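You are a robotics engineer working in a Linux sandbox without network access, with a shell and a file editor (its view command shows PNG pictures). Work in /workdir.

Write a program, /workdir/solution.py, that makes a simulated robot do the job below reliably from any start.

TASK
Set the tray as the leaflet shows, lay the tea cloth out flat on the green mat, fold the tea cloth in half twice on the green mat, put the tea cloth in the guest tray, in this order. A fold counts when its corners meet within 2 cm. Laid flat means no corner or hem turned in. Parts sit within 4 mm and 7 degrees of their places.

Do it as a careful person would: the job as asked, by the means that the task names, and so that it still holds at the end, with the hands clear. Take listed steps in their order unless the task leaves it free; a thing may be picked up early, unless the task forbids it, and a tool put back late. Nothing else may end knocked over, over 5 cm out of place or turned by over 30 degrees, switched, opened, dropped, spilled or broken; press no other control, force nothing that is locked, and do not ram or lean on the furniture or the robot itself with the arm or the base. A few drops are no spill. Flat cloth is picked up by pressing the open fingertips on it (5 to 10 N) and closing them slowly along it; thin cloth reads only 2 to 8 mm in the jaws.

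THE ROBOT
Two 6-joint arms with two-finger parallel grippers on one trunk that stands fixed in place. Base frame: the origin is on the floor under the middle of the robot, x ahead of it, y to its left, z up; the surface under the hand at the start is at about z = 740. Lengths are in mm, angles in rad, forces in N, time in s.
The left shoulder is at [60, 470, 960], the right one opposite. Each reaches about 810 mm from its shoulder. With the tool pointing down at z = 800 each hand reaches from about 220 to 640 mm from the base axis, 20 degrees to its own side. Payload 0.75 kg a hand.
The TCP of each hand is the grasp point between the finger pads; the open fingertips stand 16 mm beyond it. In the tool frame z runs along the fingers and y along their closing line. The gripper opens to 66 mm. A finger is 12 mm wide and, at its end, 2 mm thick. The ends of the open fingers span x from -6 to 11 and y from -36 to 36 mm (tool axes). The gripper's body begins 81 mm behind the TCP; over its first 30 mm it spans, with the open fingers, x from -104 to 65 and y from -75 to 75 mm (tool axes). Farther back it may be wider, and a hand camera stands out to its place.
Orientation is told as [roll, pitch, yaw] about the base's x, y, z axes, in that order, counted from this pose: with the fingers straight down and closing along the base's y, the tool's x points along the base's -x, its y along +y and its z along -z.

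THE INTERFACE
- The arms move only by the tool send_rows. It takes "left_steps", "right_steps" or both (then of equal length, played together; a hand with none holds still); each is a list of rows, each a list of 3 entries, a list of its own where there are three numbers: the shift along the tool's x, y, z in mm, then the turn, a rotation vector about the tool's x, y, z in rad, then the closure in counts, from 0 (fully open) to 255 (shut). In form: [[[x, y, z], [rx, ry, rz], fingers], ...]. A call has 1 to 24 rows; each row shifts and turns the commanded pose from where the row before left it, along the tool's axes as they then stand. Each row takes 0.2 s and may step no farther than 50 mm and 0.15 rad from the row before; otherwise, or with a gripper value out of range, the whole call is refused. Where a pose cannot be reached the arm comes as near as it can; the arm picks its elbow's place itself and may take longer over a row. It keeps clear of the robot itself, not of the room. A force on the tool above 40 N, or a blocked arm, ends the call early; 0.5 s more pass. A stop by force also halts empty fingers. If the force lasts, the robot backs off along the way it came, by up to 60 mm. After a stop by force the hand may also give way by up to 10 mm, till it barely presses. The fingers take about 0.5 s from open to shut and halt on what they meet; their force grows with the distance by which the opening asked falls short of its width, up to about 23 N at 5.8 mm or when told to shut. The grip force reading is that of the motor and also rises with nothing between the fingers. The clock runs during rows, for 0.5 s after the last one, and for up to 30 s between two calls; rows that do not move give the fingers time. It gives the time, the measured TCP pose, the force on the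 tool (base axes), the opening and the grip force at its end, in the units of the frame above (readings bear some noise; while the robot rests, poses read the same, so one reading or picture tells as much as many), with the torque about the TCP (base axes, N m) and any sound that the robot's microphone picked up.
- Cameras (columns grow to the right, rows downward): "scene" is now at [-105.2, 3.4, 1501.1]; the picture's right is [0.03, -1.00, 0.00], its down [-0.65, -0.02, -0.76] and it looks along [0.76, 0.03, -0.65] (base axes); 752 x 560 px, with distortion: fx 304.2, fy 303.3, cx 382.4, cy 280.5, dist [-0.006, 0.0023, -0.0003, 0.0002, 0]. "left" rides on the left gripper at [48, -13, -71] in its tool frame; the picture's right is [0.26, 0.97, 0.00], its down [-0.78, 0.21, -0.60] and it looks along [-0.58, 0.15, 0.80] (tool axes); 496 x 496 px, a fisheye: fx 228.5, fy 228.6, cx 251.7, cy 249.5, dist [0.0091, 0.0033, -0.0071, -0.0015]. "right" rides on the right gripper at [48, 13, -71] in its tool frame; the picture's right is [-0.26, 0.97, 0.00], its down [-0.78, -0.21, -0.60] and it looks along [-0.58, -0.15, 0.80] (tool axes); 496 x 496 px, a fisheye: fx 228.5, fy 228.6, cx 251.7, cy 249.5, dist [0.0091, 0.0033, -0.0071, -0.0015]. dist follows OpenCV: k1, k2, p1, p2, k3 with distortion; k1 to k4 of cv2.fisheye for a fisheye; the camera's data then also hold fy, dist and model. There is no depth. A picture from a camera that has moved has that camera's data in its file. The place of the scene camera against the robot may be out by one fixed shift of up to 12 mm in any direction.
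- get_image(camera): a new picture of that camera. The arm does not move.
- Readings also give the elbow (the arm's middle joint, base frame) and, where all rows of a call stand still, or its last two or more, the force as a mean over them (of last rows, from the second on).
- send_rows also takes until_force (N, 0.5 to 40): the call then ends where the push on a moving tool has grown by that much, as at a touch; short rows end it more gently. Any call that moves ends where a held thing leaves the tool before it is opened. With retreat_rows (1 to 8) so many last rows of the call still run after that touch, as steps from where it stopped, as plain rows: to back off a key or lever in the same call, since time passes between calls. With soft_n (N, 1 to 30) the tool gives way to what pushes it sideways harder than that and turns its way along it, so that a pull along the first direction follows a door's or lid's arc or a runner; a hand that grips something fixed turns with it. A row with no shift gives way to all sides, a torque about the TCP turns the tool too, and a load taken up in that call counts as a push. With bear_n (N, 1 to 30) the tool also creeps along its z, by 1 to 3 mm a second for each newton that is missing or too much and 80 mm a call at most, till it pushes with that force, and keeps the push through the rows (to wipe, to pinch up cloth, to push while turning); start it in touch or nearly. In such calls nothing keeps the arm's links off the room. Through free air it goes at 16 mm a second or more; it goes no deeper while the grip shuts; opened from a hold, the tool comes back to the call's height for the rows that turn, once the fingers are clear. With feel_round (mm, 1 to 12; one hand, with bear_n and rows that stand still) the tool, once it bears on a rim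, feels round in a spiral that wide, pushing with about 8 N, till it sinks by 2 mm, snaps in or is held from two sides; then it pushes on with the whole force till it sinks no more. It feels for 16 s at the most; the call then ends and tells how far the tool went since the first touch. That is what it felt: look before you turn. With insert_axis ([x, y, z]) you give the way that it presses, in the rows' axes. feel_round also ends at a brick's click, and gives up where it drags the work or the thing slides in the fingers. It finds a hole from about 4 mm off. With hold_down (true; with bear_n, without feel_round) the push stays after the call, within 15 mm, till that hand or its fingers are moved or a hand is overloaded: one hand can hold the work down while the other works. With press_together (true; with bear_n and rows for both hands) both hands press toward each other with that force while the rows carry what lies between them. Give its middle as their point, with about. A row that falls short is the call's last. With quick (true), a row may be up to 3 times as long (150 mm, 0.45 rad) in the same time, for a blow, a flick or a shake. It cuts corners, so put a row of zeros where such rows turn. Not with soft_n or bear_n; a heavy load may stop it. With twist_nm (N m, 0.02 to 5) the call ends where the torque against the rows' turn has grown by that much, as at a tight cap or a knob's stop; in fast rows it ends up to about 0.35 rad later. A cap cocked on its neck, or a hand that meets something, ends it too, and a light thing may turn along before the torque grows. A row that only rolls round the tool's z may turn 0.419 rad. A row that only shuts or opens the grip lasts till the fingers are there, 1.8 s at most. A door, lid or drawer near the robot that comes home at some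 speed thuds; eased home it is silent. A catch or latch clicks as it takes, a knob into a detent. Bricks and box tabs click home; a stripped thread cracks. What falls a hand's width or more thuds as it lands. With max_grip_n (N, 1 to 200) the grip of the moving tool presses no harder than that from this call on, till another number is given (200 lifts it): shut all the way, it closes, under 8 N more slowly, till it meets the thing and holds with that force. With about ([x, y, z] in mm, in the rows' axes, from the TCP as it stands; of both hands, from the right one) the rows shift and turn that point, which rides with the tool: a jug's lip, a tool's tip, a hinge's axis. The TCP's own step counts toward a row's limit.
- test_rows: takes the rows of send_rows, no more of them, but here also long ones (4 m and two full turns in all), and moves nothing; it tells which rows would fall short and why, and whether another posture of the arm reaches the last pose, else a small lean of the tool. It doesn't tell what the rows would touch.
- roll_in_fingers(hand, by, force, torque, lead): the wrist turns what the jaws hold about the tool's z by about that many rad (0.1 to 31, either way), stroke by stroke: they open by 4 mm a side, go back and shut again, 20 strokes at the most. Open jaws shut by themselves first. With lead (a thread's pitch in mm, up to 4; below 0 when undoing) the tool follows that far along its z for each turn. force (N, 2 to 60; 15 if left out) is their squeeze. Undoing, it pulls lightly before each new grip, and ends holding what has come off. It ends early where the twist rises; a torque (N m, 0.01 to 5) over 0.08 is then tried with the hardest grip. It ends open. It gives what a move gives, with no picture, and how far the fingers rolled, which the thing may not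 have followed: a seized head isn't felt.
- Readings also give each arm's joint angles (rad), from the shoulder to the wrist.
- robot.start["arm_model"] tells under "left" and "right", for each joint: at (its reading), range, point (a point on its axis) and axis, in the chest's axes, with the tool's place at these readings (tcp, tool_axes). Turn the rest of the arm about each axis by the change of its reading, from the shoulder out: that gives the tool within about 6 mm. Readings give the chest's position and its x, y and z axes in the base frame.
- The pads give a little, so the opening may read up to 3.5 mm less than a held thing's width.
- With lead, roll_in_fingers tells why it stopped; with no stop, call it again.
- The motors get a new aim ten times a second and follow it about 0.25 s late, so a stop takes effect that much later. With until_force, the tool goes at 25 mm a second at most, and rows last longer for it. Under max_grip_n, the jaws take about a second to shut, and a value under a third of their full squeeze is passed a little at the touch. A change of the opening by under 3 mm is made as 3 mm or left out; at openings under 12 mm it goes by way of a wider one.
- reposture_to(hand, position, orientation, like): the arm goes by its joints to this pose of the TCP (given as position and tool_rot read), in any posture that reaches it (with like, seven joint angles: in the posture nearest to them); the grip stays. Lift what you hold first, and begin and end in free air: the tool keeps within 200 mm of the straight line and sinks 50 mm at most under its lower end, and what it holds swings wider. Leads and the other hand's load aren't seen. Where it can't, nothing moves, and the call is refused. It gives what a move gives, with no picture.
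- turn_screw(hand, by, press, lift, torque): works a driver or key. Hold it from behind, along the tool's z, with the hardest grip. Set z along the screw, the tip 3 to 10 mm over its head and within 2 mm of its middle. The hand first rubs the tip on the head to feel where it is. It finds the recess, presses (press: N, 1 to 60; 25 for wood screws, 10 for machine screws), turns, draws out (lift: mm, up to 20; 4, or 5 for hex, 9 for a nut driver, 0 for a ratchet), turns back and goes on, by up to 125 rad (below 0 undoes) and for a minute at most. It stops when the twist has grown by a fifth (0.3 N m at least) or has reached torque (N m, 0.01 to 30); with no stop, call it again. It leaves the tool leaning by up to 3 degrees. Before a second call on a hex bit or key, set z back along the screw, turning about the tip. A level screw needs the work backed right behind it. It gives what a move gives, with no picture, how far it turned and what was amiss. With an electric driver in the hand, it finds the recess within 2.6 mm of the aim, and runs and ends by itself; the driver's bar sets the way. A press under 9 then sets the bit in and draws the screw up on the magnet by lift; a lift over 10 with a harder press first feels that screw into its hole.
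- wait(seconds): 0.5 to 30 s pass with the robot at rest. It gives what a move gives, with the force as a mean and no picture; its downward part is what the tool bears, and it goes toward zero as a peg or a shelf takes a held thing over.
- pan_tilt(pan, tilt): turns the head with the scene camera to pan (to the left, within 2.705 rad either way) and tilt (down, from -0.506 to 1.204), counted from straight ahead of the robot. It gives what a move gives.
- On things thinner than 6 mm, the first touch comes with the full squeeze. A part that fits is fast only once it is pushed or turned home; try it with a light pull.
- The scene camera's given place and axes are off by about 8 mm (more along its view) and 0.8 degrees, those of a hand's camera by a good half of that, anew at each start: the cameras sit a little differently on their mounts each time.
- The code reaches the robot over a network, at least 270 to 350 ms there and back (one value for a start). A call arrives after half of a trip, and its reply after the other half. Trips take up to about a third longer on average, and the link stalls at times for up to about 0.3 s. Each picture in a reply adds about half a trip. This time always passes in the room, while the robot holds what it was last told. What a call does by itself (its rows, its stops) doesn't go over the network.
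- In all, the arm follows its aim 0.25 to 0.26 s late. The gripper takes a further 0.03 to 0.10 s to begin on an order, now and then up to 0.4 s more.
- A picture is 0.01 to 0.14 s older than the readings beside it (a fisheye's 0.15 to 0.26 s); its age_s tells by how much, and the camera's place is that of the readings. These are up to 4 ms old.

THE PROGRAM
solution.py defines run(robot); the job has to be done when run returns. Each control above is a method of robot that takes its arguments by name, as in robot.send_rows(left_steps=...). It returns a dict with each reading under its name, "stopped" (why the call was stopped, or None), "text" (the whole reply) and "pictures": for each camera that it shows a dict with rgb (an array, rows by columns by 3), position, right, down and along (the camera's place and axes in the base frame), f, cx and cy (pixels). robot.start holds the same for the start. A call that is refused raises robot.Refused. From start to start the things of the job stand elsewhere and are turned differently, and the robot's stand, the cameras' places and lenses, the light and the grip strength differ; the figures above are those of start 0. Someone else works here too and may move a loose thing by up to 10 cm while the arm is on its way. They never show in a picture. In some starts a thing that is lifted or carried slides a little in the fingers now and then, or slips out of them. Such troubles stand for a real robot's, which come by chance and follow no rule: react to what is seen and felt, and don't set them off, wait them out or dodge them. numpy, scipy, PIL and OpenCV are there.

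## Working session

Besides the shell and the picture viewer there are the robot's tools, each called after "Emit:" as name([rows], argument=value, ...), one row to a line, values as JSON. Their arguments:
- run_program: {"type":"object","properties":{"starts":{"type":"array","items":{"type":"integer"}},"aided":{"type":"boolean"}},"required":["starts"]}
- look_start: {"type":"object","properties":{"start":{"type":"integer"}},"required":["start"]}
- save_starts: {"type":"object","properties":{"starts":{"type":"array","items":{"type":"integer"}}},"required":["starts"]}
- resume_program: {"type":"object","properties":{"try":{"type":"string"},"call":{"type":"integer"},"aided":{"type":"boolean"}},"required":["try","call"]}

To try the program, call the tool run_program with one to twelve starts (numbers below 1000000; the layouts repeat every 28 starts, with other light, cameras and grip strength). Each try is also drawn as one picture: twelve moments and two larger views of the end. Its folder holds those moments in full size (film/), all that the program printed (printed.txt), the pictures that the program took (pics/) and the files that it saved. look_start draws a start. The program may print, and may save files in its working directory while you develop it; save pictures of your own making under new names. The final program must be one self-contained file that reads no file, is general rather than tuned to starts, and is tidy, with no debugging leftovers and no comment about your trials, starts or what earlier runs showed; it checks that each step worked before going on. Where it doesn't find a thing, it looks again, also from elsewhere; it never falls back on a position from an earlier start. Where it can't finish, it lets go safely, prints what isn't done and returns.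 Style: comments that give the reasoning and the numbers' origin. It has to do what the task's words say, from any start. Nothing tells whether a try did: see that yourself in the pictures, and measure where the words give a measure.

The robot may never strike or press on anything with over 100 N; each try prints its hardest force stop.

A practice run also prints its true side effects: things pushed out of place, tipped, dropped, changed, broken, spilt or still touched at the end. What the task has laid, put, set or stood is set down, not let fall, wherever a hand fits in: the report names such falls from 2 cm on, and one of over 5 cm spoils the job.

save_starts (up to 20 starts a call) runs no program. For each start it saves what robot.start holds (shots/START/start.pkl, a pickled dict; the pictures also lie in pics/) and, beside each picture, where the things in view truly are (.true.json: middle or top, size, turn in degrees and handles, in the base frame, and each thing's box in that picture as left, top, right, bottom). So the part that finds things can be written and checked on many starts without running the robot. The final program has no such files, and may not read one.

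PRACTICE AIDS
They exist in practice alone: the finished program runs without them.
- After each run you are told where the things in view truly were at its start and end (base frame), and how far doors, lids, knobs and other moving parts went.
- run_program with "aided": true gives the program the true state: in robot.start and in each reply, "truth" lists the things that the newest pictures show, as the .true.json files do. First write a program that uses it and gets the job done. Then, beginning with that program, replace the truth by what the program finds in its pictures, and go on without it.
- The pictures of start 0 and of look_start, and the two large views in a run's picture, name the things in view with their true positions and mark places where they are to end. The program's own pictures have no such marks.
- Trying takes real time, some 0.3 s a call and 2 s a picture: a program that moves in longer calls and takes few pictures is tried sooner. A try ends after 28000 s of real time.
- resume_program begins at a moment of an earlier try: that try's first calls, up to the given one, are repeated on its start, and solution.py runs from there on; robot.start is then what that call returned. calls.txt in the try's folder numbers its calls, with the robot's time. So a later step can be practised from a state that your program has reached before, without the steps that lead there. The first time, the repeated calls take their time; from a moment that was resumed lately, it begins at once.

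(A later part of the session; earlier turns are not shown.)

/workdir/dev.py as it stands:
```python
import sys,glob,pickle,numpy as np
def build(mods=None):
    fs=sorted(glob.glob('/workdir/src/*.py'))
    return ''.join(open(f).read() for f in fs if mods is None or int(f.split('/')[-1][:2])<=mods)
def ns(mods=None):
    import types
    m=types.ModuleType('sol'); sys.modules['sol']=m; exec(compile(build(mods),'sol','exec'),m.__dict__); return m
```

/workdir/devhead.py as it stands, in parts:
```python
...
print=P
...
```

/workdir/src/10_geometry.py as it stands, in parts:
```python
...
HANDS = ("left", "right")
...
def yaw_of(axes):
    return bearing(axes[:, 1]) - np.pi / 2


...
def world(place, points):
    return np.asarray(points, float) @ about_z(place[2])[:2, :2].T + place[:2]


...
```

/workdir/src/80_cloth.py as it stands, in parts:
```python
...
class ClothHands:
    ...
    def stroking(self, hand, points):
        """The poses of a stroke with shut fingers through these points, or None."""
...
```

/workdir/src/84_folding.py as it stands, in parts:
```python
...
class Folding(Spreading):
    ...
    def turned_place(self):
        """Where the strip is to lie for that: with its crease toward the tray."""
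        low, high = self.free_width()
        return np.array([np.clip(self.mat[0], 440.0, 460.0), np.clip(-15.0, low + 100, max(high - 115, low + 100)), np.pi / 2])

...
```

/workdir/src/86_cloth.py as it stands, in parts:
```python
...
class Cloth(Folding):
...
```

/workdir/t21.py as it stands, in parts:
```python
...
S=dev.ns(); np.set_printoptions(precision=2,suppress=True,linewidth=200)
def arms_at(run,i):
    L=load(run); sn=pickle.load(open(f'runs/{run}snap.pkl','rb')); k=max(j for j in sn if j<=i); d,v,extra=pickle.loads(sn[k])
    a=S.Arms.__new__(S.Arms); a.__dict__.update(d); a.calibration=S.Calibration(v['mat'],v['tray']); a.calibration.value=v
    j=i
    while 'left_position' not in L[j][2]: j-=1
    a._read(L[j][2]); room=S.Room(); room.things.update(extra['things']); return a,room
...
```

```bash
cd /workdir && cat src/82_spreading.py src/70_seeing_cloth.py
```

```text
class Spreading(ClothHands):
    """Gets the cloth out of its basket and flat on the mat. Each round looks at how it lies
    and does the one thing that helps most."""

    def spread(self, held=()):
        """Returns the flat cloth's outline. held are spots at which it was last held."""
        tried, strokes, lack = [], 0, np.inf
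        for _ in range(36):
            shape = self.survey()
            corners = shape.square()
            try:
                if corners:
                    before, lack = lack, self.lack_of(shape, corners)
                    # Strokes take out ripples. If they no longer help, only ripples may be left.
                    strokes += 1 if lack < 0.8 * before else 2
                    if lack > 1 and strokes < 10 and self.smooth(shape, corners):
                        continue
                    if lack < 1.6:
                        return shape
                strokes, lack = 0, np.inf
                on_basket = (self.room.beside("basket", shape.outline) < 8).mean()
                pair = None if on_basket > 0.3 else self.best_pair(shape, tried, held, hems_only=on_basket > 0.03)
                if pair:
                    held = self.hang_and_lay(*pair)
                elif on_basket > 0.85:
                    self.out_of_basket(shape, tried)
                else:
                    self.draw_out(shape, tried, on_basket > 0.03)
            except Trouble as trouble:
                self.recover(trouble)
        raise Trouble("the tea cloth would not lie flat")

    def recover(self, trouble):
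        """After a slip or a stop: set down what is still held, and free the hands."""
        print("trying again:", trouble)
        poses = {hand: self.arms.pose(hand) for hand in HANDS if self.arms.holds(hand)}
        if len(poses) == 2 or any(point[2] > TABLE + 60 for point, _ in poses.values()):
            with suppress(Trouble):
                self.set_down(poses)
        with suppress(Trouble):
            self.let_go(HANDS)

    def set_down(self, poses):
        """Lower what the hands hold as far as there is room, drawing it toward the mat's middle."""
        middle = np.mean([point for point, _ in poses.values()], 0)
        aside = np.array([self.mat[0] - 60, np.mean(self.free_width())]) - middle[:2]
        for height in np.arange(TABLE + 14, middle[2], 15.0):
            for share in (1.0, 0.5, 0.0):
                low = {hand: self.arms.swung(hand, at(point[:2] + share * aside, height),
                                             tool_axes(yaw_of(axes), CORNER_TILT), most=0.8)
                       for hand, (point, axes) in poses.items()}
                if all(self.fits(hand, pose, 32.0) for hand, pose in low.items()):
                    with suppress(Crowded):
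                        return self.arms.move(low, 14)

    @staticmethod
    def repeats(tried, points):
        """How often these spots have been tried already."""
        return sum(np.shape(old) == np.shape(points) and norm(old - points).max() < 20 for old in tried)

    # ---- onto the mat

    def out_of_basket(self, shape, tried):
        """Draw the cloth onto the mat by the smoother of its two corners on that side."""
        hand = "left"
        over = self.arms.reaching(hand, at(shape.place[:2], BASKET_FLOOR + 5))
        shape = over and self.close_up({hand: over}, 190.0, 340.0)[hand]
        if shape is None:
            raise Trouble("the tea cloth was not found in its basket")
        options = []
        box = rectangle(shape.place, shape.size)
        for corner, before, after in zip(box, np.roll(box, 1, 0), np.roll(box, -1, 0)):
            inward = unit(unit(before - corner) + unit(after - corner))
            spot = corner + 57 * inward
            # Blue hardly tells the stripes from the ground, so its changes are the shadows of folds.
            patch = corner + 45 * inward + np.mgrid[-12:13:2, -12:13:2].reshape(2, -1).T
            rough = np.log(shape.view.colours(at(patch, shape.z))[:, 2] + 5).std()
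            # Facing outward, the hand can tilt toward the mat later.
            pose = at(spot, BASKET_FLOOR), tool_axes(bearing(-inward))
            if self.arms.reaches(hand, pose):
                options.append((rough + (inward[1] < 0) + 2 * self.repeats(tried, spot), pose, inward))
        if not options:
            raise Trouble("the basket is out of reach")
        _, pose, inward = min(options, key=lambda option: option[0])
        tried.append(pose[0][:2])
        if self.pinch({hand: pose}, WIDE_GRIP - 4, lift=45.0):
            raise Trouble("the tea cloth could not be pinched in its basket")
        self.drag(hand, self.mat[:2] + [-20, -20], inward)

    def drag(self, hand, goal, inward):
        """Draw a held corner to goal, or as far as the hand reaches, with the cloth trailing."""
        point, axes = self.arms.pose(hand)
        way = goal - point[:2]
        axes = tool_axes(yaw_of(axes) + np.clip(wrap(bearing(-way) - bearing(inward)), -1.2, 1.2))
        for share in np.arange(1, 0.1, -0.05):
            end = point[:2] + share * way
            path = [self.arms.swung(hand, at(xy, z), axes)
                    for xy, z in ((end - 0.3 * share * way, max(point[2], TABLE + 15)), (end, TABLE + 12))]
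            if all(path) and self.touching(hand, end, yaw_of(axes), 50.0):
                self.arms.move({hand: path}, 12)
                return self.unpinch([hand], 50.0)
        raise Trouble("there is no room to draw the tea cloth out")

    def draw_out(self, shape, tried, from_basket):
        """Draw the cloth by one corner: away from the basket, or else toward the mat's far or near side."""
        options = []
        for corner in shape.corners:
            if from_basket:
                goal = self.mat[:2] + [40, -165]
            else:
                goal = np.array([self.mat[0] + 150 * np.sign(self.mat[0] - shape.place[0]), np.mean(self.free_width())])
            for hand in HANDS:
                for pose in self.corner_poses(hand, shape, corner)[:1]:
                    behind = (shape.place[:2] - corner.tip) @ unit(goal - shape.place[:2])
                    cost = behind + 40 * corner.angle + 0.3 * norm(goal - SHOULDER[hand][:2])
                    options.append((cost + 100 * self.repeats(tried, corner.tip), hand, corner, pose, goal))
        if not options:
            raise Trouble("no corner of the tea cloth is within reach")
        _, hand, corner, pose, goal = min(options, key=lambda option: option[0])
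        tried.append(corner.tip)
        self.pinch_corners({hand: corner}, {hand: pose})
        self.drag(hand, goal, corner.inward)

    # ---- opening it by its own weight

    def best_pair(self, shape, tried, held, hems_only):
        """The two corners most likely to be the ends of one hem, by hand; the pinches there;
        whether the cloth then trails away from the robot; and whether a hem was seen."""
        options = []
        for first in shape.corners:
            for second in shape.corners:
                line = first.tip - second.tip
                # Going counter-clockwise from first to second, the bulk of the cloth lies to the left.
                if norm(line) < 140 or (shape.outline.mean(0) - first.tip) @ left_of(line) > 0:
                    continue
                hem = shape.hem(first, second)
                # The weights are log odds, fitted to pictures of crumpled cloth with known corners.
                merit = sum(0.8 * abs(c.striped) + 1.6 * (c.angle < 1.75) - 0.7 * (c.angle > 2) for c in (first, second))
                merit += 0.7 * hem - max(norm(line) - CLOTH, 0) / 20 - max(CLOTH - 10 - norm(line), 0) / 100
                merit -= max(Shape.STEP * len(shape.edge(first, second)) - CLOTH - 20, 0) / 17
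                # Weight opens only the folds that run across the hang, so the next hem is another.
                merit -= 2.5 * all(any(norm(c.tip - spot) < 75 for spot in held) for c in (first, second))
                merit -= 1.5 * self.repeats(tried, np.array([first.tip, second.tip]))
                for away in (True, False):
                    across = unit(line)[1] * (1 if away else -1)
                    if across > -0.3 and (hem or not hems_only):
                        options.append((merit + 0.5 * away + 0.2 * across, first, second, away, hem))
        for _, first, second, away, hem in sorted(options, key=lambda option: -option[0])[:12]:
            corners = dict(zip(HANDS, (first, second) if away else (second, first)))
            lefts, rights = (self.corner_poses(hand, shape, corners[hand]) for hand in HANDS)
            for i, j in sorted(np.ndindex(len(lefts), len(rights)), key=sum):
                poses = {"left": lefts[i], "right": rights[j]}
                if hands_apart([lefts[i], rights[j]]) > 15 \
                        and self.hanging_route(Pair(self.arms, self.room, poses, upright=True), away, hem):
                    tried.append(np.array([first.tip, second.tip]))
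                    return corners, poses, away, hem
        return None

    def hanging_route(self, pair, away, hem, squared=1.0):
        """The stations up into the air and those down onto the mat, or None if out of reach.
        squared is the share of the turn that would bring the hem in line with the mat. The cloth is laid the way round that it was picked up; otherwise the held hem tucks in."""
        low, high = self.free_width()
        y = np.clip(0.0, *sorted([min(low + 185, (low + high) / 2), max(high - 185, (low + high) / 2)]))
        turned = squared * wrap(np.pi / 2 - pair.start[3])
        # The pinches sit 27 mm from the hem and gather 40 mm more; an unknown hold may hang longer.
        length = CLOTH - 67 if hem else CLOTH - 30
        middle, way = np.array([self.mat[0], y]), heading(pair.start[3] + turned - np.pi / 2) * (1 if away else -1)
        end = pair.station(middle - 130 * way, TABLE + 12, turned)
        for ahead in np.arange(190.0, 90.0, -15.0):
            start = pair.station(middle + ahead * way, TABLE + length + 60, turned)
            up = rising(pair.start, np.r_[(start[:2] + end[:2]) / 2, start[2:]])
            down = np.r_[[start], laying(start, end, length)]
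            clear = self.room.beside("leaflet", start[:2] + np.array([[0, -150], [0, 150]])).min() > 15
            if clear and pair.paths(np.r_[up, down]):
                return up, down
        return None

    def hang_and_lay(self, corners, poses, away, hem):
        """Lift the cloth by two corners, so that it falls open, and lay it down again. Returns where they lie."""
        insets = self.pinch_corners(corners, poses)
        pair = Pair(self.arms, self.room, {hand: self.arms.pose(hand) for hand in HANDS}, upright=True)
        route = next(filter(None, (self.hanging_route(pair, away, hem, squared) for squared in (1.0, 0.8, 0.6))), None)
        if route is None:
            raise Trouble("the tea cloth can't be lifted from where it is held")
        up, down = route
        pair.go(up, STEADY)
        # Each pinch has gathered the hem as far as its inner fingertip.
        taut = CLOTH - (sum(insets.values()) + CORNER_GRIP) / np.sqrt(2) if hem else 340.0
        if taut > pair.start[4] + 5:
            pair.go([np.r_[up[-1, :4], taut]], 5, until_force=7.0)
            down[:, 4] = norm(self.arms.pose("left")[0] - self.arms.pose("right")[0])
        pair.go(down[:2], 14)
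        self.arms.grip(HANDS, [0] * 4)      # the swinging dies away
        pair.go(down[2:], 12)
        spots = [self.arms.pose(hand)[0][:2] for hand in HANDS]
        self.unpinch(HANDS, 50.0)
        return spots

    # ---- smoothing

    def goal_of(self, tips):
        """The place nearest to the present one at which the whole square is on the mat."""
        place = square_place(tips)
        low, high = self.free_width()
        most = np.clip((high - low - CLOTH - 16) / CLOTH, 0.0, 0.12)
        yaw = self.mat[2] + np.clip(place[2] - self.mat[2], -most, most)
        half = CLOTH / 2 * (1 + abs(yaw - self.mat[2])) + 14
        room = max(MAT_SIZE[0] / 2 - half, 0), max((high - low) / 2 - half, 0)
        middle = np.array([self.mat[0], (low + high) / 2])
        return np.r_[middle + np.clip(place[:2] - middle, np.negative(room), room), yaw]

    def lack_of(self, shape, corners):
        """Below 1 if the cloth lies flat on the mat. Flat, the outline measures 97 % of the
        square, and its tips come within 8 mm of the square's; a turned-in hem takes 7 % or more."""
        tips = np.array([corner.tip for corner in corners])
        askew = norm(tips - rectangle(square_place(tips), (CLOTH, CLOTH))).max()
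        astray = norm(rectangle(square_place(tips), (CLOTH, CLOTH)) - rectangle(self.goal_of(tips), (CLOTH, CLOTH))).max()
        blunt = max(corner.blunt for corner in corners)
        return max(askew / 8, astray / 11, (0.975 - shape.area / CLOTH ** 2) / 0.025, (blunt - 4) / 5)

    def smooth(self, shape, corners):
        """Stroke two spots on the outline outward to where they belong. Returns whether that could be done."""
        tips = np.array([corner.tip for corner in corners])
        goal = self.goal_of(tips)
        shift = goal[:2] - tips.mean(0)
        outward = unit(rectangle(goal, (1, 1)) - goal[:2])
        ways = rectangle(goal, (CLOTH, CLOTH)) - tips
        # Cloth can be pulled but not pushed, and the soft joints give 4 mm.
        ways += outward * (4 + np.maximum(-(ways * outward).sum(1, keepdims=True), 0))
        starts = np.array([shape.inside(tip, -way, 20.0) for tip, way in zip(tips, outward)])
        options = []
        for left, right in ((3, 1), (2, 0), (3, 0), (2, 1)):
            diagonal = abs(left - right) == 2
            merit = norm(ways[[left, right]]).sum() * (1 if diagonal else 0.7)
            options.append((merit, {"left": (starts[left], ways[left]), "right": (starts[right], ways[right])}))
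        for across in heading(square_place(tips)[2] + np.array([0, np.pi / 2])):
            # A ripple that runs out at two sides draws them in; it is pulled out where that shows most.
            ends = min(shape.chords(across), key=lambda ends: norm(ends[1] - ends[0]))
            lack = CLOTH - 3 - norm(ends[1] - ends[0])
            pulls = [(end - 20 * s * across, s * (lack / 2 + 4) * across) for end, s in zip(ends, (-1, 1))]
            options += [(lack + 4, dict(zip(HANDS, order))) for order in (pulls[::-1], pulls)]
        if norm(shift) > 20:
            # It has to move as a whole: by the middle of the hem that goes ahead.
            middles = (tips + np.roll(tips, -1, 0)) / 2
            middle = middles[np.argmax(middles @ shift)]
            start = shape.inside(middle, unit(tips.mean(0) - middle), 20.0)
            options += [(3 * norm(shift) + SIDE[hand] * start[1] / 100, {hand: (start, 1.1 * shift)}) for hand in HANDS]
        for _, strokes in sorted(options, key=lambda option: -option[0]):
            paths = {hand: self.stroking(hand, [start, start + way]) for hand, (start, way) in strokes.items()}
            if all(paths.values()):
                self.stroke(paths)
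                return True
        return False


# -------------------------------------------------------- seeing the cloth

CLOTH = 300.0                       # the side of the square tea cloth
STRIPES = np.array([1, 3, 5]) / 6   # where its white stripes meet two of its hems


def cloth_mask(plan):
    """The blue parts and the stripes and sheen between them."""
    blue = opened(is_blue(plan.image), 3)
    beside = cv2.distanceTransform(np.uint8(~blue), cv2.DIST_L2, 3) < 7 / plan.scale
    return opened(closed(blue, int(11 / plan.scale) | 1) | (beside & is_pale(plan.image, -0.17)), 3)


class Corner:
    """A tip of an outline: where it is, its angle, and which way the cloth lies from it."""

    def __init__(self, outline, index):
        self.index, self.point = index, outline[index]
        arms = [outline[(index + s * np.arange(4, 17)) % len(outline)] for s in (-1, 1)]
        self.back, self.ahead = (unit(arm[-5:].mean(0) - arm[:5].mean(0)) for arm in arms)
        self.angle = (bearing(self.back) - bearing(self.ahead)) % (2 * np.pi)
        self.inward = heading(bearing(self.ahead) + self.angle / 2)
        # Blur rounds a tip off, and a turned-in tip is missing altogether: the gap between
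        # the outline and the point where its two edges would meet tells which.
        a, b = (arm.mean(0) for arm in arms)
        along = np.linalg.lstsq(np.stack([self.back, -self.ahead], 1), b - a, rcond=None)[0][0]
        self.tip = a + along * self.back
        self.blunt = norm(outline - self.tip).min()
        if self.blunt > 6:
            self.tip = self.point


class Shape:
    """The cloth's outline on a level plane, counter-clockwise in steps of 2 mm."""
    STEP = 2.0

    def __init__(self, view, outline, z):
        self.view, self.z = view, z
        if cv2.contourArea(np.float32(outline), oriented=True) < 0:
            outline = outline[::-1]
        outline = sum(np.roll(outline, k, 0) for k in range(-2, 3)) / 5
        ring = np.concatenate([outline, outline[:1]])
        run = np.r_[0, np.cumsum(norm(np.diff(ring, axis=0)))]
        self.outline = np.stack([np.interp(np.arange(0, run[-1], self.STEP), run, c) for c in ring.T], 1)
        self.area = area(self.outline)
        self.place, self.size = box_of(self.outline)
        back, ahead = (np.roll(self.outline, k, 0) - self.outline for k in (11, -11))
        angle = (bearing(back) - bearing(ahead)) % (2 * np.pi)
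        sharpest = angle <= np.min([np.roll(angle, k) for k in range(-10, 11)], 0)
        self.corners = [Corner(self.outline, i) for i in np.flatnonzero(sharpest & (angle < 2.45))]
        for corner in self.corners:
            self._judge(corner)

    @classmethod
    def seen(cls, view, centre, size, z=TABLE + 2, scale=1.0, least_area=6000):
        plan = Plan(view, centre, size, z, scale)
        found = plan.blobs(cloth_mask(plan), least_area)
        return cls(view, found[0], z) if found else None

    def depth(self, points):
        """How far inside the outline points lie; negative outside."""
        ring = np.float32(self.outline)
        points = np.asarray(points, float)
        found = [cv2.pointPolygonTest(ring, tuple(p), True) for p in points.reshape(-1, 2)]
        return np.reshape(found, points.shape[:-1])

    def edge(self, first, second):
        """The outline from one corner on to another."""
        count = (second.index - first.index) % len(self.outline)
        return np.roll(self.outline, -first.index, 0)[:count + 1]

    def _stripes(self, corner, way):
        """How far from a corner white stripes meet the outline, going on (1) or back (-1)."""
        steps = np.arange(9, 50)
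        rim = self.outline[(corner.index + way * steps) % len(self.outline)]
        along = unit(np.roll(self.outline, -4, 0) - np.roll(self.outline, 4, 0))
        inward = left_of(along[(corner.index + way * steps) % len(self.outline)])
        red = np.mean([self.view.colours(at(rim + depth * inward, self.z))[:, 0] for depth in (10, 13, 16)], 0)
        # A stripe gives back about three times the red of the blue ground; sheen up to 1.5 times.
        peaks = (red > 1.6 * np.percentile(red, 40)) & (red >= np.roll(red, 1)) & (red >= np.roll(red, -1))
        return norm(rim[peaks] - corner.tip)

    def _judge(self, corner):
        """At a real corner a stripe meets one of the two hems a sixth of the side away, and none
        meets the other. striped says which (1 ahead, -1 back); it is 0 at the end of a fold."""
        corner.striped = 0
        if 0.9 < corner.angle < 2.0:
            ahead, back = self._stripes(corner, 1), self._stripes(corner, -1)
            for way, these, others in ((1, ahead, back), (-1, back, ahead)):
                if len(these) and (abs(these - STRIPES[0] * CLOTH) < 13).all() and not (others < 75).any():
                    corner.striped = way

    def hem(self, first, second):
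        """Whether the outline from one corner to the next could be one whole hem."""
        length = self.STEP * (len(self.edge(first, second)) - 1)
        return 0.8 * CLOTH < length < 1.1 * CLOTH and norm(first.tip - second.tip) > 0.85 * length

    def nearest(self, point, within=np.inf):
        """The corner nearest to a point; None if there is none so near."""
        near = [corner for corner in self.corners if norm(corner.tip - point) < within]
        return min(near, key=lambda corner: norm(corner.tip - point), default=None)

    def outmost(self, way, point, within):
        """The outline's farthest point along `way` among those near point."""
        near = self.outline[norm(self.outline - point) < within]
        if not len(near):
            raise Trouble("the tea cloth is not where it should be")
        return near[np.argmax(near @ way)]

    def inside(self, point, way, depth):
        """The spot on the line through point along `way` where it has entered the cloth by depth."""
        line = point + np.arange(-40.0, 60.0)[:, None] * way
        return line[np.argmax(self.depth(line) > 0)] + depth * way

    def chords(self, across):
        """Cuts through the outline along `across`, clear of its two sides: their ends, (n, 2, 2)."""
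        s, t = self.outline @ across, self.outline @ left_of(across)
        stations = np.linspace(t.min() + 30, t.max() - 30, 12)
        ends = np.array([[s[near].min(), s[near].max()] for near in abs(t - stations[:, None]) < self.STEP])
        return ends[..., None] * across + stations[:, None, None] * left_of(across)

    def halving(self, across, insets):
        """The two ends, right one first, of the line that halves the cloth along about `across`,
        so far inside the outline. It is square to the two edges that it crosses."""
        middles = self.chords(left_of(across)).mean(1)
        across = unit(middles[:6].mean(0) - middles[6:].mean(0))
        middle = np.median(self.chords(across).mean(1) @ across)
        edges = self.chords(left_of(across))[4:8].mean(0)
        edges += (middle - edges @ across)[:, None] * across
        return edges + np.array([[insets[0]], [-insets[1]]]) * left_of(across)

    def square(self):
        """The four corners, counter-clockwise from the near right, if the cloth lies open with
        no more than ripples in it; else None."""
        corners = [self.nearest(point, 60) for point in rectangle(self.place, self.size)]
        if all(corners) and self.area > 0.75 * CLOTH ** 2 and all(
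                first.angle < 2.0 and self.hem(first, second) for first, second in zip(corners, corners[1:] + corners)):
            return corners
        return None


def square_place(tips):
    """The place (x, y, yaw) of the square that fits four tips best."""
    centre, model = tips.mean(0), rectangle(np.zeros(3), (1, 1))
    return np.r_[centre, np.arctan2((left_of(model) * (tips - centre)).sum(), (model * (tips - centre)).sum())]
```

```bash
cd /workdir && cat devhead.py; echo ------; cat exp/common2.py; echo ------; cat exp/e64.py; echo -----; cat exp/e62.py; cat b.sh; cat t21.py
```

```text
# ---- dev harness
import pickle as _pk, sys as _sys, time as _time, traceback as _tb, base64 as _b64
np.set_printoptions(precision=1,suppress=True,linewidth=220)
LOG=[]; _OUT=[]
def P(*a):
    _OUT.append('[%d] '%(len(LOG)-1+OFFSET[0])+' '.join(('%.2f'%x if isinstance(x,float) else str(x)) for x in a))
OFFSET=[0]
class Rec:
    def __init__(s,robot): s._r=robot; s.start=robot.start; s.Refused=robot.Refused; LOG.append(('start',None,robot.start))
    def __getattr__(s,n):
        def f(**k):
            r=getattr(s._r,n)(**k); LOG.append((n,k,r))
            if r.get('stopped'): P('STOP',r['stopped'][:110])
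            for l in r['text'].split('\n'):
                if 'reach' in l or 'sound' in l or 'short' in l: P('TEXT',l[:160])
            return r
        return f
def truth(name,arms=None):
    for n,k,r in LOG[::-1]:
        for t in r.get('truth') or []:
            if t['name']==name: return t
def tomine(arms,p):
    m=np.array(truth('green mat')['top'],float); p=np.array(p,float)
    return at(world(arms.calibration.value['mat'],p[...,:2]-m[:2]),p[...,2])
SNAP={}
def snap(arms,**extra):
    d={k:v for k,v in arms.__dict__.items() if k not in('robot','reply','calibration')}
    SNAP[len(LOG)-1+OFFSET[0]]=_pk.dumps((d,arms.calibration.value,dict(extra,gain=arms.calibration.gain))); P('SNAP')
def restore(robot,blob):
    d,v,extra=_pk.loads(_b64.b64decode(blob)); a=Arms.__new__(Arms); a.__dict__.update(d); a.robot=robot
    a.calibration=Calibration(v['mat'],v['tray']); a.calibration.value=v; a.calibration.gain=extra.get('gain',{}); return a,extra
def harness(f):
    def go(robot):
        t=_time.time()
        try: f(Rec(robot))
        except Exception: P(_tb.format_exc())
        finally:
            P('real',_time.time()-t); open('out.txt','w').write('\n'.join(_OUT)+'\n'); _pk.dump(LOG,open('log.pkl','wb')); _pk.dump(SNAP,open('snap.pkl','wb'))
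    return go
def cl(A,tag=''):
    A.look('scene'); t=truth('tea cloth'); P('CLOTH',tag,np.array(t['own_corners']).astype(int).tolist(),t['lies_open'],t['top_z'],{k:v for k,v in t.items() if k not in('name','centre','corners','top_z','own_corners','lies_open')}); return tomine(A,t['own_corners'])
def err(A,h,pose,tag=''): p,R=A.pose(h); P(tag,h,'err',p-pose[0],np.degrees(turn_of(R@pose[1].T)),'F',A.force[h],'w',A.opening[h],A.reply[h+'_grasp_force'],A.reply['time'])

def resume(robot):
    "the snapshot whose left joints are those of robot.start"
    st=robot.start
    if 'left_position' not in st: st=robot.wait(seconds=0.5); OFFSET[1:]=[1]
    a=Arms.__new__(Arms); a.q={}; a.opening={}; a.force={}; a._read(st)
    k=min(BLOBS,key=lambda k:abs(np.array(BLOBS[k][1])-a.q['left']).max()); OFFSET[0]=BLOBS[k][0]; P('RESUME',k)
    A,extra=restore(robot,BLOBS[k][2]); A._read(st); return A,extra
def sides_of(c): c=np.array(c,float)[:,:2]; return norm(c-np.roll(c,-1,0)).round().astype(int).tolist()
def gaps():
    c=np.array(truth('tea cloth')['own_corners'],float); d=[norm(c[i,:2]-c[j,:2]) for i,j in ((0,1),(3,2),(0,3),(1,2),(0,2),(1,3))]
    return np.round(d).astype(int).tolist()
def traced(name):
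    def f(self,*a,**k):
        P('>',name,*[x for x in a if isinstance(x,(bool,str,Trouble,np.bool_))],*[{h:c.tip.round().tolist() for h,c in x.items()} for x in a if isinstance(x,dict) and isinstance(list(x.values())[0],Corner)],*([{h:(p[0][0][:2].round().tolist(),(p[-1][0]-p[0][0])[:2].round().tolist()) for h,p in a[0].items()}] if name=='stroke' else []))
        self.last=name; return getattr(Cloth,name)(self,*a,**k)
    return f
class Dev(Cloth):
    last='in'
    def survey(J):
        s=Cloth.survey(J); t=truth('tea cloth'); LOG[-1][1]['survey']=J.last[:6]; c=s.square()
        P('SURVEY',J.last,'t',int(J.arms.reply['time']),'area %.2f'%(s.area/9e4),'lack %.1f'%J.lack_of(s,c) if c else 'box %d %d'%tuple(s.size),t['lies_open'],t['top_z'],np.array(t['own_corners']).astype(int).tolist(),gaps()); snap(J.arms,things=J.room.things)
        if J.arms.reply['time']>globals().get('LIMIT',1e9): raise TimeoutError
        return s
    def bear_down(J,poses,force):
        r=Cloth.bear_down(J,poses,force); A=J.arms
        if J.last[:6] in('first_','second','into_t','out_of'):
            P('press',*[(h[0],'x %.1f y %.1f z %.1f roll %.1f tilt %.0f F %.0f up %.0f'%(*((A.pose(h)[0]-p)@R)[:2],(A.pose(h)[0]-p)[2],np.degrees(A.pose(h)[1][2,1]),np.degrees(np.arccos(-R[2,2])),A.force[h][2],r[h])) for h,(p,R) in poses.items()])
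        return r
    def pinch(J,poses,opening,*a,**k):
        if J.last[:6]=='first_':
            C=tomine(J.arms,truth('tea cloth')['own_corners']); P('aim off',[round(float((C[np.argsort(norm(C-p))[:2]].mean(0)-p)@R[:,1]),1) for p,R in poses.values()])
        r=Cloth.pinch(J,poses,opening,*a,**k); P('pinched',[J.arms.opening[h] for h in poses]); return r
    def strip(J,shape):
        J.measured=None; r=Cloth.strip(J,shape); P('strip',r,J.measured); return r
    def packet(J,shape,yaw):
        J.measured=None; r=Cloth.packet(J,shape,yaw); P('packet',r,J.measured); return r
    def pinch_edges(J,poses,inward,th):
        A=J.arms; C=tomine(A,truth('tea cloth')['own_corners']); P('edge aim',[(h[0],((C[np.argsort(norm(C-p))[:2]]-p)@R)[:,:2].round().tolist()) for h,(p,R) in poses.items()])
        r=Cloth.pinch_edges(J,poses,inward,th); C=st(A,'pinched'); h=list(poses)[0]; p,R=A.pose(h); k=np.argsort(norm(C-p))[:2]; P('in hand',((C[k]-p)@R).round().tolist())
        for h in poses: A.look(h); LOG[-1][1]['survey']='edge'
        return r
    def see_foot(J,goal):
        r=Cloth.see_foot(J,goal); LOG[-1][1]['survey']='foot'; C=tomine(J.arms,truth('tea cloth')['own_corners']); P('foot goal',goal,'seen',r,'%.2f'%r[2],'true',C.round().astype(int).tolist(),gaps()[:4]); return r
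    def slip_off(J,hands):
        if J.last[:6]!='first_': st(J.arms,'down')
        Cloth.slip_off(J,hands)
for n in ('recover','out_of_basket','draw_out','hang_and_lay','stroke','turn_strip','first_fold','second_fold','into_tray'): setattr(Dev,n,traced(n))
def job(A,extra={}):
    room=Room(); room.put('tray',A.calibration.value['tray'],TRAY_SIZE,TRAY_TOP); room.things.update(extra.get('things',{})); return Dev(A,room)
print=P
def st(A,tag,pics=False):
    A.look('scene'); LOG[-1][1]['survey']=tag; t=truth('tea cloth'); c=tomine(A,t['own_corners']); ps=[A.pose(h)[0] for h in HANDS]
    P(tag,'tips',np.round(ps).astype(int).tolist(),'w',[A.opening[h] for h in HANDS],'C',c.round().astype(int).tolist(),gaps()[:4],t['top_z'])
    if pics: A.look('left'); A.look('right')
    return c
------
def tc(A,tag,pics=()):
    A.look('scene'); LOG[-1][1]['survey']=tag; t=truth('tea cloth'); C=tomine(A,t['own_corners'])
    P(tag,[A.pose(h)[0].round().astype(int).tolist() for h in HANDS],[A.opening[h] for h in HANDS],C.round().astype(int).tolist(),gaps()[:4],t['top_z'])
    for h in pics: A.look(h)
    return C
def scoop_axes(yaw,tilt):
    "fingers swung toward yaw, closing in that plane; camera on the right of yaw... "
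    return tool_axes(yaw-np.pi/2,tilt,yaw)
def scoop_pose(xy,z,yaw,tilt,w):
    R=scoop_axes(yaw,tilt); up=R[:,1]*np.sign(R[2,1]); return at(xy,z)+up*w/2,R
def tp(A,name):
    t=truth(name); c=tomine(A,t['centre']); c[2]=t['foot_top_z'][0]; return c,t['tilt'],t['foot_top_z'][1]
def ptraced(name):
    def f(self,*a,**k):
        P('>',name,'t',int(self.arms.reply['time']),*[x.name if isinstance(x,Part) else x for x in a if isinstance(x,(str,Part,Trouble))])
        if self.arms.reply['time']>globals().get('LIMIT',1e9): raise TimeoutError
        return getattr(Setting,name)(self,*a,**k)
    return f
_measure=Part.measure
def measure(part,view,spot,rise=1.0,lean=0.02):
    r=_measure(part,view,spot,rise,lean); LOG[-1][1]['survey']=part.name; LOG[-1][1]['guess']=spot; LOG[-1][1]['mode']=(rise,lean); c,tilt,top=tp(ARMS[0],part.name); c[2]=(c[2]+top-part.height)/2
    P('measure',part.name,(rise,lean),'true',c,'tilt',tilt,'guess',spot-c,'seen',r and (r[0]-c,round(np.degrees(r[1]))),part.inliers)
    if FALLBACK and norm(c-spot)<20 and (r is None or (norm(r[0]-c)>(5 if rise>1 else 4) or lean>.1)): return c,np.radians(tilt)
    return r
FALLBACK=True
Part.measure=measure; ARMS=[]
class DevS(Setting):
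    def survey(J,part):
        Setting.survey(J,part); P('survey',{p.name:((s-tp(J.arms,p.name)[0]).round().tolist(),tp(J.arms,p.name)[1]) for p,s in J.spots.items()}); snap(J.arms,things=J.room.things,spots={p.name:s for p,s in J.spots.items()},done=[p.name for p in J.done])
    def check_grip(J,hand,part):
        A=J.arms; A.look(hand); p,R=A.pose(hand); c,tilt,top=tp(A,part.name); P('grip',hand,A.opening[hand],'tilt %.2f'%np.arccos(-R[2,2]),'in hand',(c-p)@R,'part',c,tilt); Setting.check_grip(J,hand,part)
    def release(J,hand,part,spot):
        A=J.arms; A.look(hand); c,tilt,top=tp(A,part.name); P('release',hand,'F',A.force[hand],'off',c-spot,tilt,top); Setting.release(J,hand,part,spot)
for n in ('recover','relay','seat','take','carry'): setattr(DevS,n,ptraced(n))
def setting(A,extra={}):
    ARMS[:]=[A]; room=Room(); room.put('tray',A.calibration.value['tray'],TRAY_SIZE,TRAY_TOP); room.things.update(extra.get('things',{})); J=DevS(A,room); byname={p.name:p for p in PARTS}
    J.spots={byname[n]:s for n,s in extra.get('spots',{}).items()}; J.done=[byname[n] for n in extra.get('done',[])]; return J
def layout(robot):
    c=[t for t in robot.start['truth'] if t['name']=='bamboo basket']
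    return min(BASKETS,key=lambda k:norm(np.array(BASKETS[k])-c[0]['centre'][:2])) if c else 7
BASKETS={0:(418,321),1:(386,236),2:(368,294),3:(369,230),4:(385,255),5:(374,207),6:(383,272),8:(382,160),9:(378,328),10:(401,279),11:(394,220),12:(373,202),13:(379,234),14:(394,307),15:(348,253),16:(390,286),17:(387,272),18:(399,380),19:(368,185),20:(394,311),21:(380,235),22:(363,362),23:(356,79),24:(383,172),25:(348,158),26:(367,235),27:(422,222)}
------

@harness
def run(robot):
    A,extra=resume(robot); J=job(A,extra); s=J.survey(); place=J.strip(s)
    for _ in range(3):
        goal=J.turned_place(); P('goal',goal)
        if norm(rectangle(place,STRIP)-rectangle(goal,STRIP)).max()<30: break
        J.turn_strip(place,goal); place=J.strip(J.survey())
    J.second_fold(place); J.survey()
-----

@harness
def run(robot):
    lay=layout(robot); A=Arms(robot); calibrate(A); P('layout',lay,'t',A.reply['time'])
    if lay in (0,3,10,11,15,23):
        J=setting(A); J.set_tray(); A.park(); A.look('scene')
        P('DONE',A.reply['time'],{p.name:((tp(A,p.name)[0]-J.seat_of(p)[0]).round(1).tolist(),tp(A,p.name)[1]) for p in PARTS}); return
    J=job(A); t=A.calibration.value['tray']
    J.room.put('mug',np.r_[world(t,[103,-50]),0],(60,60),860.,30.); J.room.put('bowl',np.r_[world(t,[103,50]),0],(60,60),780.,30.)
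    J.fold_and_stow(); P('DONE',gaps(),local(J.tray,J.survey().place)-COMPARTMENT)
#!/bin/bash
# b.sh eNN 'PARAMS' snaps...
e=$1; p=$2; shift 2; cat exp/common2.py exp/$e.py > /tmp/e.py; ./go.sh /tmp/e.py "$p" "$@" 2>&1 | tail -3; python3 -m pyflakes solution.py 2>/dev/null | grep -i undefined
from tools import *
import dev,pickle
S=dev.ns(); np.set_printoptions(precision=2,suppress=True,linewidth=200)
def arms_at(run,i):
    L=load(run); sn=pickle.load(open(f'runs/{run}snap.pkl','rb')); k=max(j for j in sn if j<=i); d,v,extra=pickle.loads(sn[k])
    a=S.Arms.__new__(S.Arms); a.__dict__.update(d); a.calibration=S.Calibration(v['mat'],v['tray']); a.calibration.value=v
    j=i
    while 'left_position' not in L[j][2]: j-=1
    a._read(L[j][2]); room=S.Room(); room.things.update(extra['things']); return a,room
if __name__=='__main__':
  for run,i,away in (('084_start18/',89,True),('084_start18/',173,True),('084_start21/',86,True)):
    a,room=arms_at(run,i); J=S.Cloth(a,room); pair=S.Pair(a,room,{h:a.pose(h) for h in S.HANDS},upright=True)
    print(run,i,pair.start,[round(S.yaw_of(pair.axes[h]),2) for h in S.HANDS],J.mat)
    orig=pair.paths
    def paths(st,leans=0.0):
        for k,(x,y,z,angle,span) in enumerate(st):
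            swing=S.about_z(angle-pair.start[3])
            poses=[a.swung(h,S.at([x,y]+S.SIDE[h]*span/2*S.heading(angle),z),swing@pair.axes[h]) for h in S.HANDS]
            if not all(poses): print('  unreachable',k,st[k],[bool(p) for p in poses]); return None
            g=S.hands_apart(poses); c=min(room.clearance(p,0.) for p in poses)
            if g<6 or c<3: print('  tight',k,st[k],g,c); return None
        return 1
    pair.paths=paths; J.hanging_route(pair,away,True)
```

```bash
cd /workdir && ./b.sh e64 'LIMIT=900' 085_start14:113 085_start9:131 085_start18:161 085_start21:146 085_start26:146; cat go.sh; cat sm.py sv.py
```

```text
#!/bin/bash
# go.sh exp.py 'PARAMS' snaps...
f=$1; p=$2; shift 2; (echo "$p"; cat $f) > /tmp/cur.py; python3 mk.py /tmp/cur.py "$@"
"sm.py run [start]: short account"
import sys,glob,re
for d in sorted(glob.glob(f'runs/{sys.argv[1]}_start*'),key=lambda d:int(d.split('start')[1])):
    if len(sys.argv)>2 and d.split('start')[1] not in sys.argv[2].split(','): continue
    o=[]
    for l in open(d+'/out.txt'):
        m=re.match(r'\[(\d+)\] (.*)',l)
        if not m:
            if 'Error' in l or 'Trouble' in l: o.append('!!'+l.strip()[:70])
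            continue
        n,t=m.groups(); w=t.split()
        if w[0]=='SURVEY':
            k=re.search(r'area (\S+) (lack (\S+)|box \d+ \d+) (\S+)',t); g=eval(t[t.rindex('['):])
            o.append('%s%s'%(k[4][1:] if k[4][0]=='0' else k[4],'/L'+k[3] if k[3] else '')+(str(g).replace(' ','') if w[1] in('second_fold','into_tray') else str(sorted(g)[:2]).replace(' ','') if w[1]=='first_fold' else '')+('@'+n if w[1] in ('first_fold','second_fold') else ''))
        elif w[0]=='>': o.append({'hang_and_lay':'H'+''.join(x[0] for x in w[2:4]),'stroke':'s','out_of_basket':'B','draw_out':'D','first_fold':'F1','second_fold':'F2','into_tray':'T','turn_strip':'TU','recover':'R(%s@%s)'%(' '.join(w[2:])[-38:],n)}.get(w[1],w[1]))
        elif w[0] in('strip','packet') and w[1]=='None': o.append('no-'+w[0])
        elif w[0] in('DONE','real'): o.append(t)
    print(d[5:],' '.join(o))
"sv.py run starts n: the first n surveys, top view"
import sys; from tools import *
import dev
S=dev.ns(); ims=[]; n0,n1=[int(x) for x in sys.argv[3].split(':')]
for s in sys.argv[2].split(','):
    run=f'{sys.argv[1]}_start{s}/'; V,c,_=views(run,S); L=load(run); row=[]; last=None
    for i,v in V.items():
        if 'survey' not in L[i][1] or v.name!='scene' or 'tea cloth' not in v.truth: continue
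        T=v.truth; C=np.array(T['tea cloth']['own_corners'],float)
        if last is not None and abs(C-last).max()<3: continue
        last=C.copy(); C[:,:2]=S.world(c.value['mat'],C[:,:2]-T['green mat']['top'][:2])
        p=S.Plan(v,c.value['mat'][:2]+[-10,60],(460,560),742,1.8); im=up(p.image,.6); h,w=im.shape[:2]
        for k,q in enumerate(C):
            r,cc=(v.on_plane(v.project(q),742)[:2]-p.origin)/1.8; cv2.circle(im,(int(w-1-cc),int(h-1-r)),4,[(255,0,0),(255,255,0),(0,255,255),(255,0,255)][k],1)
        cv2.putText(im,'%s:%d %s'%(s,i,L[i][1]['survey']),(3,14),0,.5,(255,255,0),1); row.append(im)
    row=row[n0:n1]; ims+=row+[np.zeros((5,5,3),np.uint8)]*(n1-n0-len(row))
sheet(ims,min(n1-n0,6),'a')
```

Emit:
resume_program(try="085_start14", call=113, aided=true)

```text
start 14: the program ran to its end; ended at 293 s after 8 calls; force stops 0; side effects: none; picture: runs/088_start14/film.png
truly, at the start (base frame, mm): drip bowl middle [545.0, 394.0, 755.0], turned 175.0 degrees; tea mug middle [604.0, 204.0, 777.0], turned -75.0 degrees; tea infuser middle [726.0, 281.0, 764.0], turned 142.0 degrees; mug lid middle [609.0, 306.0, 754.0], turned -152.0 degrees; tea cloth middle [392.0, 307.0, 760.0], its own corners [[312.0, 383.0, 750.0], [327.0, 214.0, 749.0], [462.0, 222.0, 745.0], [467.0, 399.0, 745.0]], 32% lying open; green mat top [465.0, -70.0, 740.0], turned -90.0 degrees; tray top [413.0, -400.0, 746.0], turned -90.0 degrees; bamboo basket middle [394.0, 307.0, 755.0], turned -87.0 degrees
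truly, at the end (base frame, mm): drip bowl middle [545.0, 394.0, 755.0], turned 175.0 degrees; tea mug middle [604.0, 204.0, 777.0], turned -75.0 degrees; tea infuser middle [726.0, 281.0, 764.0], turned 142.0 degrees; mug lid middle [609.0, 306.0, 754.0], turned -152.0 degrees; tea cloth middle [439.0, -21.0, 743.0], its own corners [[372.0, 134.0, 744.0], [598.0, -59.0, 741.0], [599.0, -62.0, 745.0], [363.0, 124.0, 746.0]], 52% lying open; green mat top [465.0, -70.0, 740.0], turned -90.0 degrees; tray top [413.0, -400.0, 746.0], turned -90.0 degrees; guest tray middle [460.0, -400.0, 748.0], turned 180.0 degrees; bamboo basket middle [394.0, 307.0, 755.0], turned -87.0 degrees
```

```bash
cd /workdir && cat runs/088*/out.txt
```

```text
[113] RESUME 085_start14:113
[115] SURVEY in t 270 area 0.48 box 156 310 0.52 756.00 [[473, 127, 744], [475, -173, 741], [474, -176, 746], [468, 124, 745]] [300, 300, 6, 3, 303, 297]
[115] SNAP
[115] strip [402.5 -28.4   0. ] (array([148.3, 150.8]), array([300.8, 303.5]))
[115] goal [460.  -15.    1.6]
[115] > turn_strip
[115] > stroke {'left': ([357.0, 86.0], [-42.0, -69.0]), 'right': ([452.0, -140.0], [107.0, 84.0])}
[121] SURVEY stroke t 292 area 0.48 box 307 154 0.52 757.00 [[372, 134, 744], [598, -59, 741], [599, -62, 745], [363, 124, 746]] [297, 300, 13, 3, 300, 298]
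[121] SNAP
[121] strip [440.2 -21.8   0.9] (array([150.7, 152.5]), array([298.6, 302.5]))
[121] goal [460.  -15.    1.6]
[121] > turn_strip
[121] Traceback (most recent call last):
  File "solution.py", line 2347, in go
    try: f(Rec(robot))
         ~^^^^^^^^^^^^
  File "solution.py", line 2461, in run
    J.turn_strip(place,goal); place=J.strip(J.survey())
    ~~~~~~~~~~~~^^^^^^^^^^^^
  File "solution.py", line 2370, in f
    self.last=name; return getattr(Cloth,name)(self,*a,**k)
                           ~~~~~~~~~~~~~~~~~~~^^^^^^^^^^^^^
  File "solution.py", line 2152, in turn_strip
    raise Trouble("there is no room to turn the strip")
<run_path>.Trouble: there is no room to turn the strip

[121] real 33.21
```

```bash
cd /workdir && cat tools.py | head -60; cat mk.py; cat > t24.py <<'E'
from t21 import *
a,room=arms_at('085_start14/',113); J=S.Cloth(a,room)
place=np.array([440.2,-21.8,0.9]); goal=J.turned_place()
places=np.linspace(place,goal,8); ahead=45
for along in (115,90,65):
  for hands in (S.HANDS,S.HANDS[::-1]):
    paths={hand:J.stroking(hand,[S.world(step,[-s*ahead,s*along]) for step in places]) for hand,s in zip(hands,(1,-1))}
    print(along,hands,{h:(p[0][0].round(),p[-1][0].round(),round(S.yaw_of(p[0][1]),2),round(np.arccos(-p[0][1][2,2]),2)) if p else None for h,p in paths.items()}, all(paths.values()) and [round(x) for x in map(S.hands_apart,zip(*paths.values()))])
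E
python3 t24.py
```

```text
import numpy as np, cv2, pickle, glob, json
from PIL import Image
def load(run):
    return pickle.load(open(glob.glob(f'/workdir/runs/{run}log.pkl' if run[-1]=='/' else f'/workdir/runs/{run}*/log.pkl')[0],'rb'))
def project(c,P):
    P=np.asarray(P,float)-c['position']
    x,y,z=P@c['right'],P@c['down'],P@c['along']; k=c['dist']
    if c['model']=='fisheye':
        r=np.hypot(x,y)+1e-9; t=np.arctan2(r,z); t2=t*t
        s=t*(1+t2*(k[0]+t2*(k[1]+t2*(k[2]+t2*k[3]))))/r; u,v=x*s,y*s
    else:
        a,b=x/z,y/z; r2=a*a+b*b; s=1+r2*(k[0]+r2*(k[1]+r2*k[4]))
        u=a*s+2*k[2]*a*b+k[3]*(r2+2*a*a); v=b*s+k[2]*(r2+2*b*b)+2*k[3]*a*b
    return np.stack([c['cx']+c['f']*u,c['cy']+c['fy']*v],-1)
def plane(c,o,ex,ey,w,h,interp=cv2.INTER_CUBIC):
    i,j=np.meshgrid(np.arange(w)-w/2,np.arange(h)-h/2)
    uv=project(c,np.array(o)+i[...,None]*np.array(ex)+j[...,None]*np.array(ey)).astype(np.float32)
    return cv2.remap(c['rgb'],uv[...,0],uv[...,1],interp)
def lookat(c,P,span=100,n=400):
    d=np.array(P)-c['position']; d/=np.linalg.norm(d); ex=np.cross(d,[0,0,1.]); ex/=np.linalg.norm(ex); ey=np.cross(d,ex)
    return plane(c,P,ex*span/n,ey*span/n,n,n)
def sheet(ims,cols,name):
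    h=max(i.shape[0] for i in ims); w=max(i.shape[1] for i in ims); rows=-(-len(ims)//cols)
    W=np.zeros((rows*h,cols*w,3),np.uint8)
    for k,i in enumerate(ims):
        if i.ndim==2: i=np.dstack([i]*3)
        W[k//cols*h:k//cols*h+i.shape[0],k%cols*w:k%cols*w+i.shape[1]]=i
    Image.fromarray(W).save('/workdir/v/'+name+'.png')
def pics(run,cams=None,first=0,cols=4,name='a',scale=1.0,gamma=1.0):
    L=load(run); ims=[]; idx=[]
    for i,(n,k,r) in enumerate(L):
        if i>=first and n=='get_image' and (cams is None or k['camera'] in cams):
            im=r['pictures'][k['camera']]['rgb']
            if k['camera']=='scene': im=im[32:528,128:624]
            im=(255*(im/255.)**gamma).astype(np.uint8)
            im=cv2.resize(im,None,fx=scale,fy=scale,interpolation=cv2.INTER_AREA); cv2.putText(im,str(i),(5,20),0,.6,(255,255,0),2); ims.append(im); idx.append(i)
    sheet(ims,cols,name); return idx
def views(run,S=None,call=None):
    "calibrated Views of a run: {index:View}, calibration"
    import dev
    S=S or dev.ns(); d=glob.glob(f'/workdir/runs/{run}'+'*'*(run[-1]!='/'))[0]; sn=pickle.load(open(d+'/snap.pkl','rb'))
    v=pickle.loads(sn[call or max(sn)])[1]; c=S.Calibration(v['mat'],v['tray']); c.value=v; out={}; op={'left':66,'right':66}
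    for i,(n,k,r) in enumerate(load(run)):
        for h in op: op[h]=r.get(h+'_grip_width',op[h])
        if n=='get_image':
            w=S.View(k['camera'],r['pictures'][k['camera']]); w.opening=op.get(k['camera']); w.truth={t['name']:t for t in r.get('truth') or []}; out[i]=c.place(w)
    gain=pickle.loads(sn[call or max(sn)])[2].get('gain')
    if gain:
        for w in out.values(): w.image*=gain[w.name]
    else:
        for n in ('scene','left','right'):
            vs=[w for w in out.values() if w.name==n]
            if vs: c.balance(vs)
    return out,c,S
def up(im,g=.8): return (255*(np.clip(im,0,255)/255.)**g).astype(np.uint8)[::-1,::-1].copy()
def plans(run,size=160,scale=.4,cols=4,z=742,first=0,marks=True,cams=('left','right')):
    V,c,S=views(run); L=load(run); ims=[]; C=None
    for i,v in V.items():
        t=v.truth
        if 'green mat' in t: m=t['green mat']['top'][:2]
"mk.py exp.py [run_dir:call ...]: dev build; snapshots are keyed by the robot's time and left position"
import sys,pickle,base64,glob; from dev import build
s=build()+open('devhead.py').read(); B={}
for a in sys.argv[2:]:
    d,c=a.split(':'); c=int(c); sn=pickle.load(open(f'runs/{d}/snap.pkl','rb'))
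    B[a]=(c,pickle.loads(sn[c])[0]['q']['left'].tolist(),base64.b64encode(sn[c]))
s+='BLOBS=%r\n'%B
s+=open(sys.argv[1]).read(); compile(s,'s','exec'); open('solution.py','w').write(s)
115 ('left', 'right') {'left': (array([324.,  10., 742.]), array([347., -64., 742.]), np.float64(-1.07), np.float64(0.16)), 'right': None} False
115 ('right', 'left') {'right': (array([322.,  14., 740.]), array([345., -60., 740.]), np.float64(1.03), np.float64(0.0)), 'left': None} False
90 ('left', 'right') {'left': (array([344.,  -5., 742.]), array([372., -64., 742.]), np.float64(-1.04), np.float64(0.2)), 'right': None} False
90 ('right', 'left') {'right': (array([342.,  -1., 740.]), array([370., -60., 740.]), np.float64(0.98), np.float64(0.0)), 'left': None} False
65 ('left', 'right') {'left': (array([364., -21., 742.]), array([397., -64., 742.]), np.float64(-1.02), np.float64(0.28)), 'right': (array([522., -24., 744.]), array([528.,  33., 744.]), np.float64(0.79), np.float64(0.6))} [-16, -26, -32, -32, -31, -30, -26, -32]
65 ('right', 'left') {'right': (array([361., -17., 740.]), array([395., -60., 740.]), np.float64(0.94), np.float64(0.0)), 'left': (array([522., -30., 743.]), array([528.,  27., 743.]), np.float64(-0.79), np.float64(0.56))} [-31, -35, -39, -30, -20, -14, -15, -19]
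```

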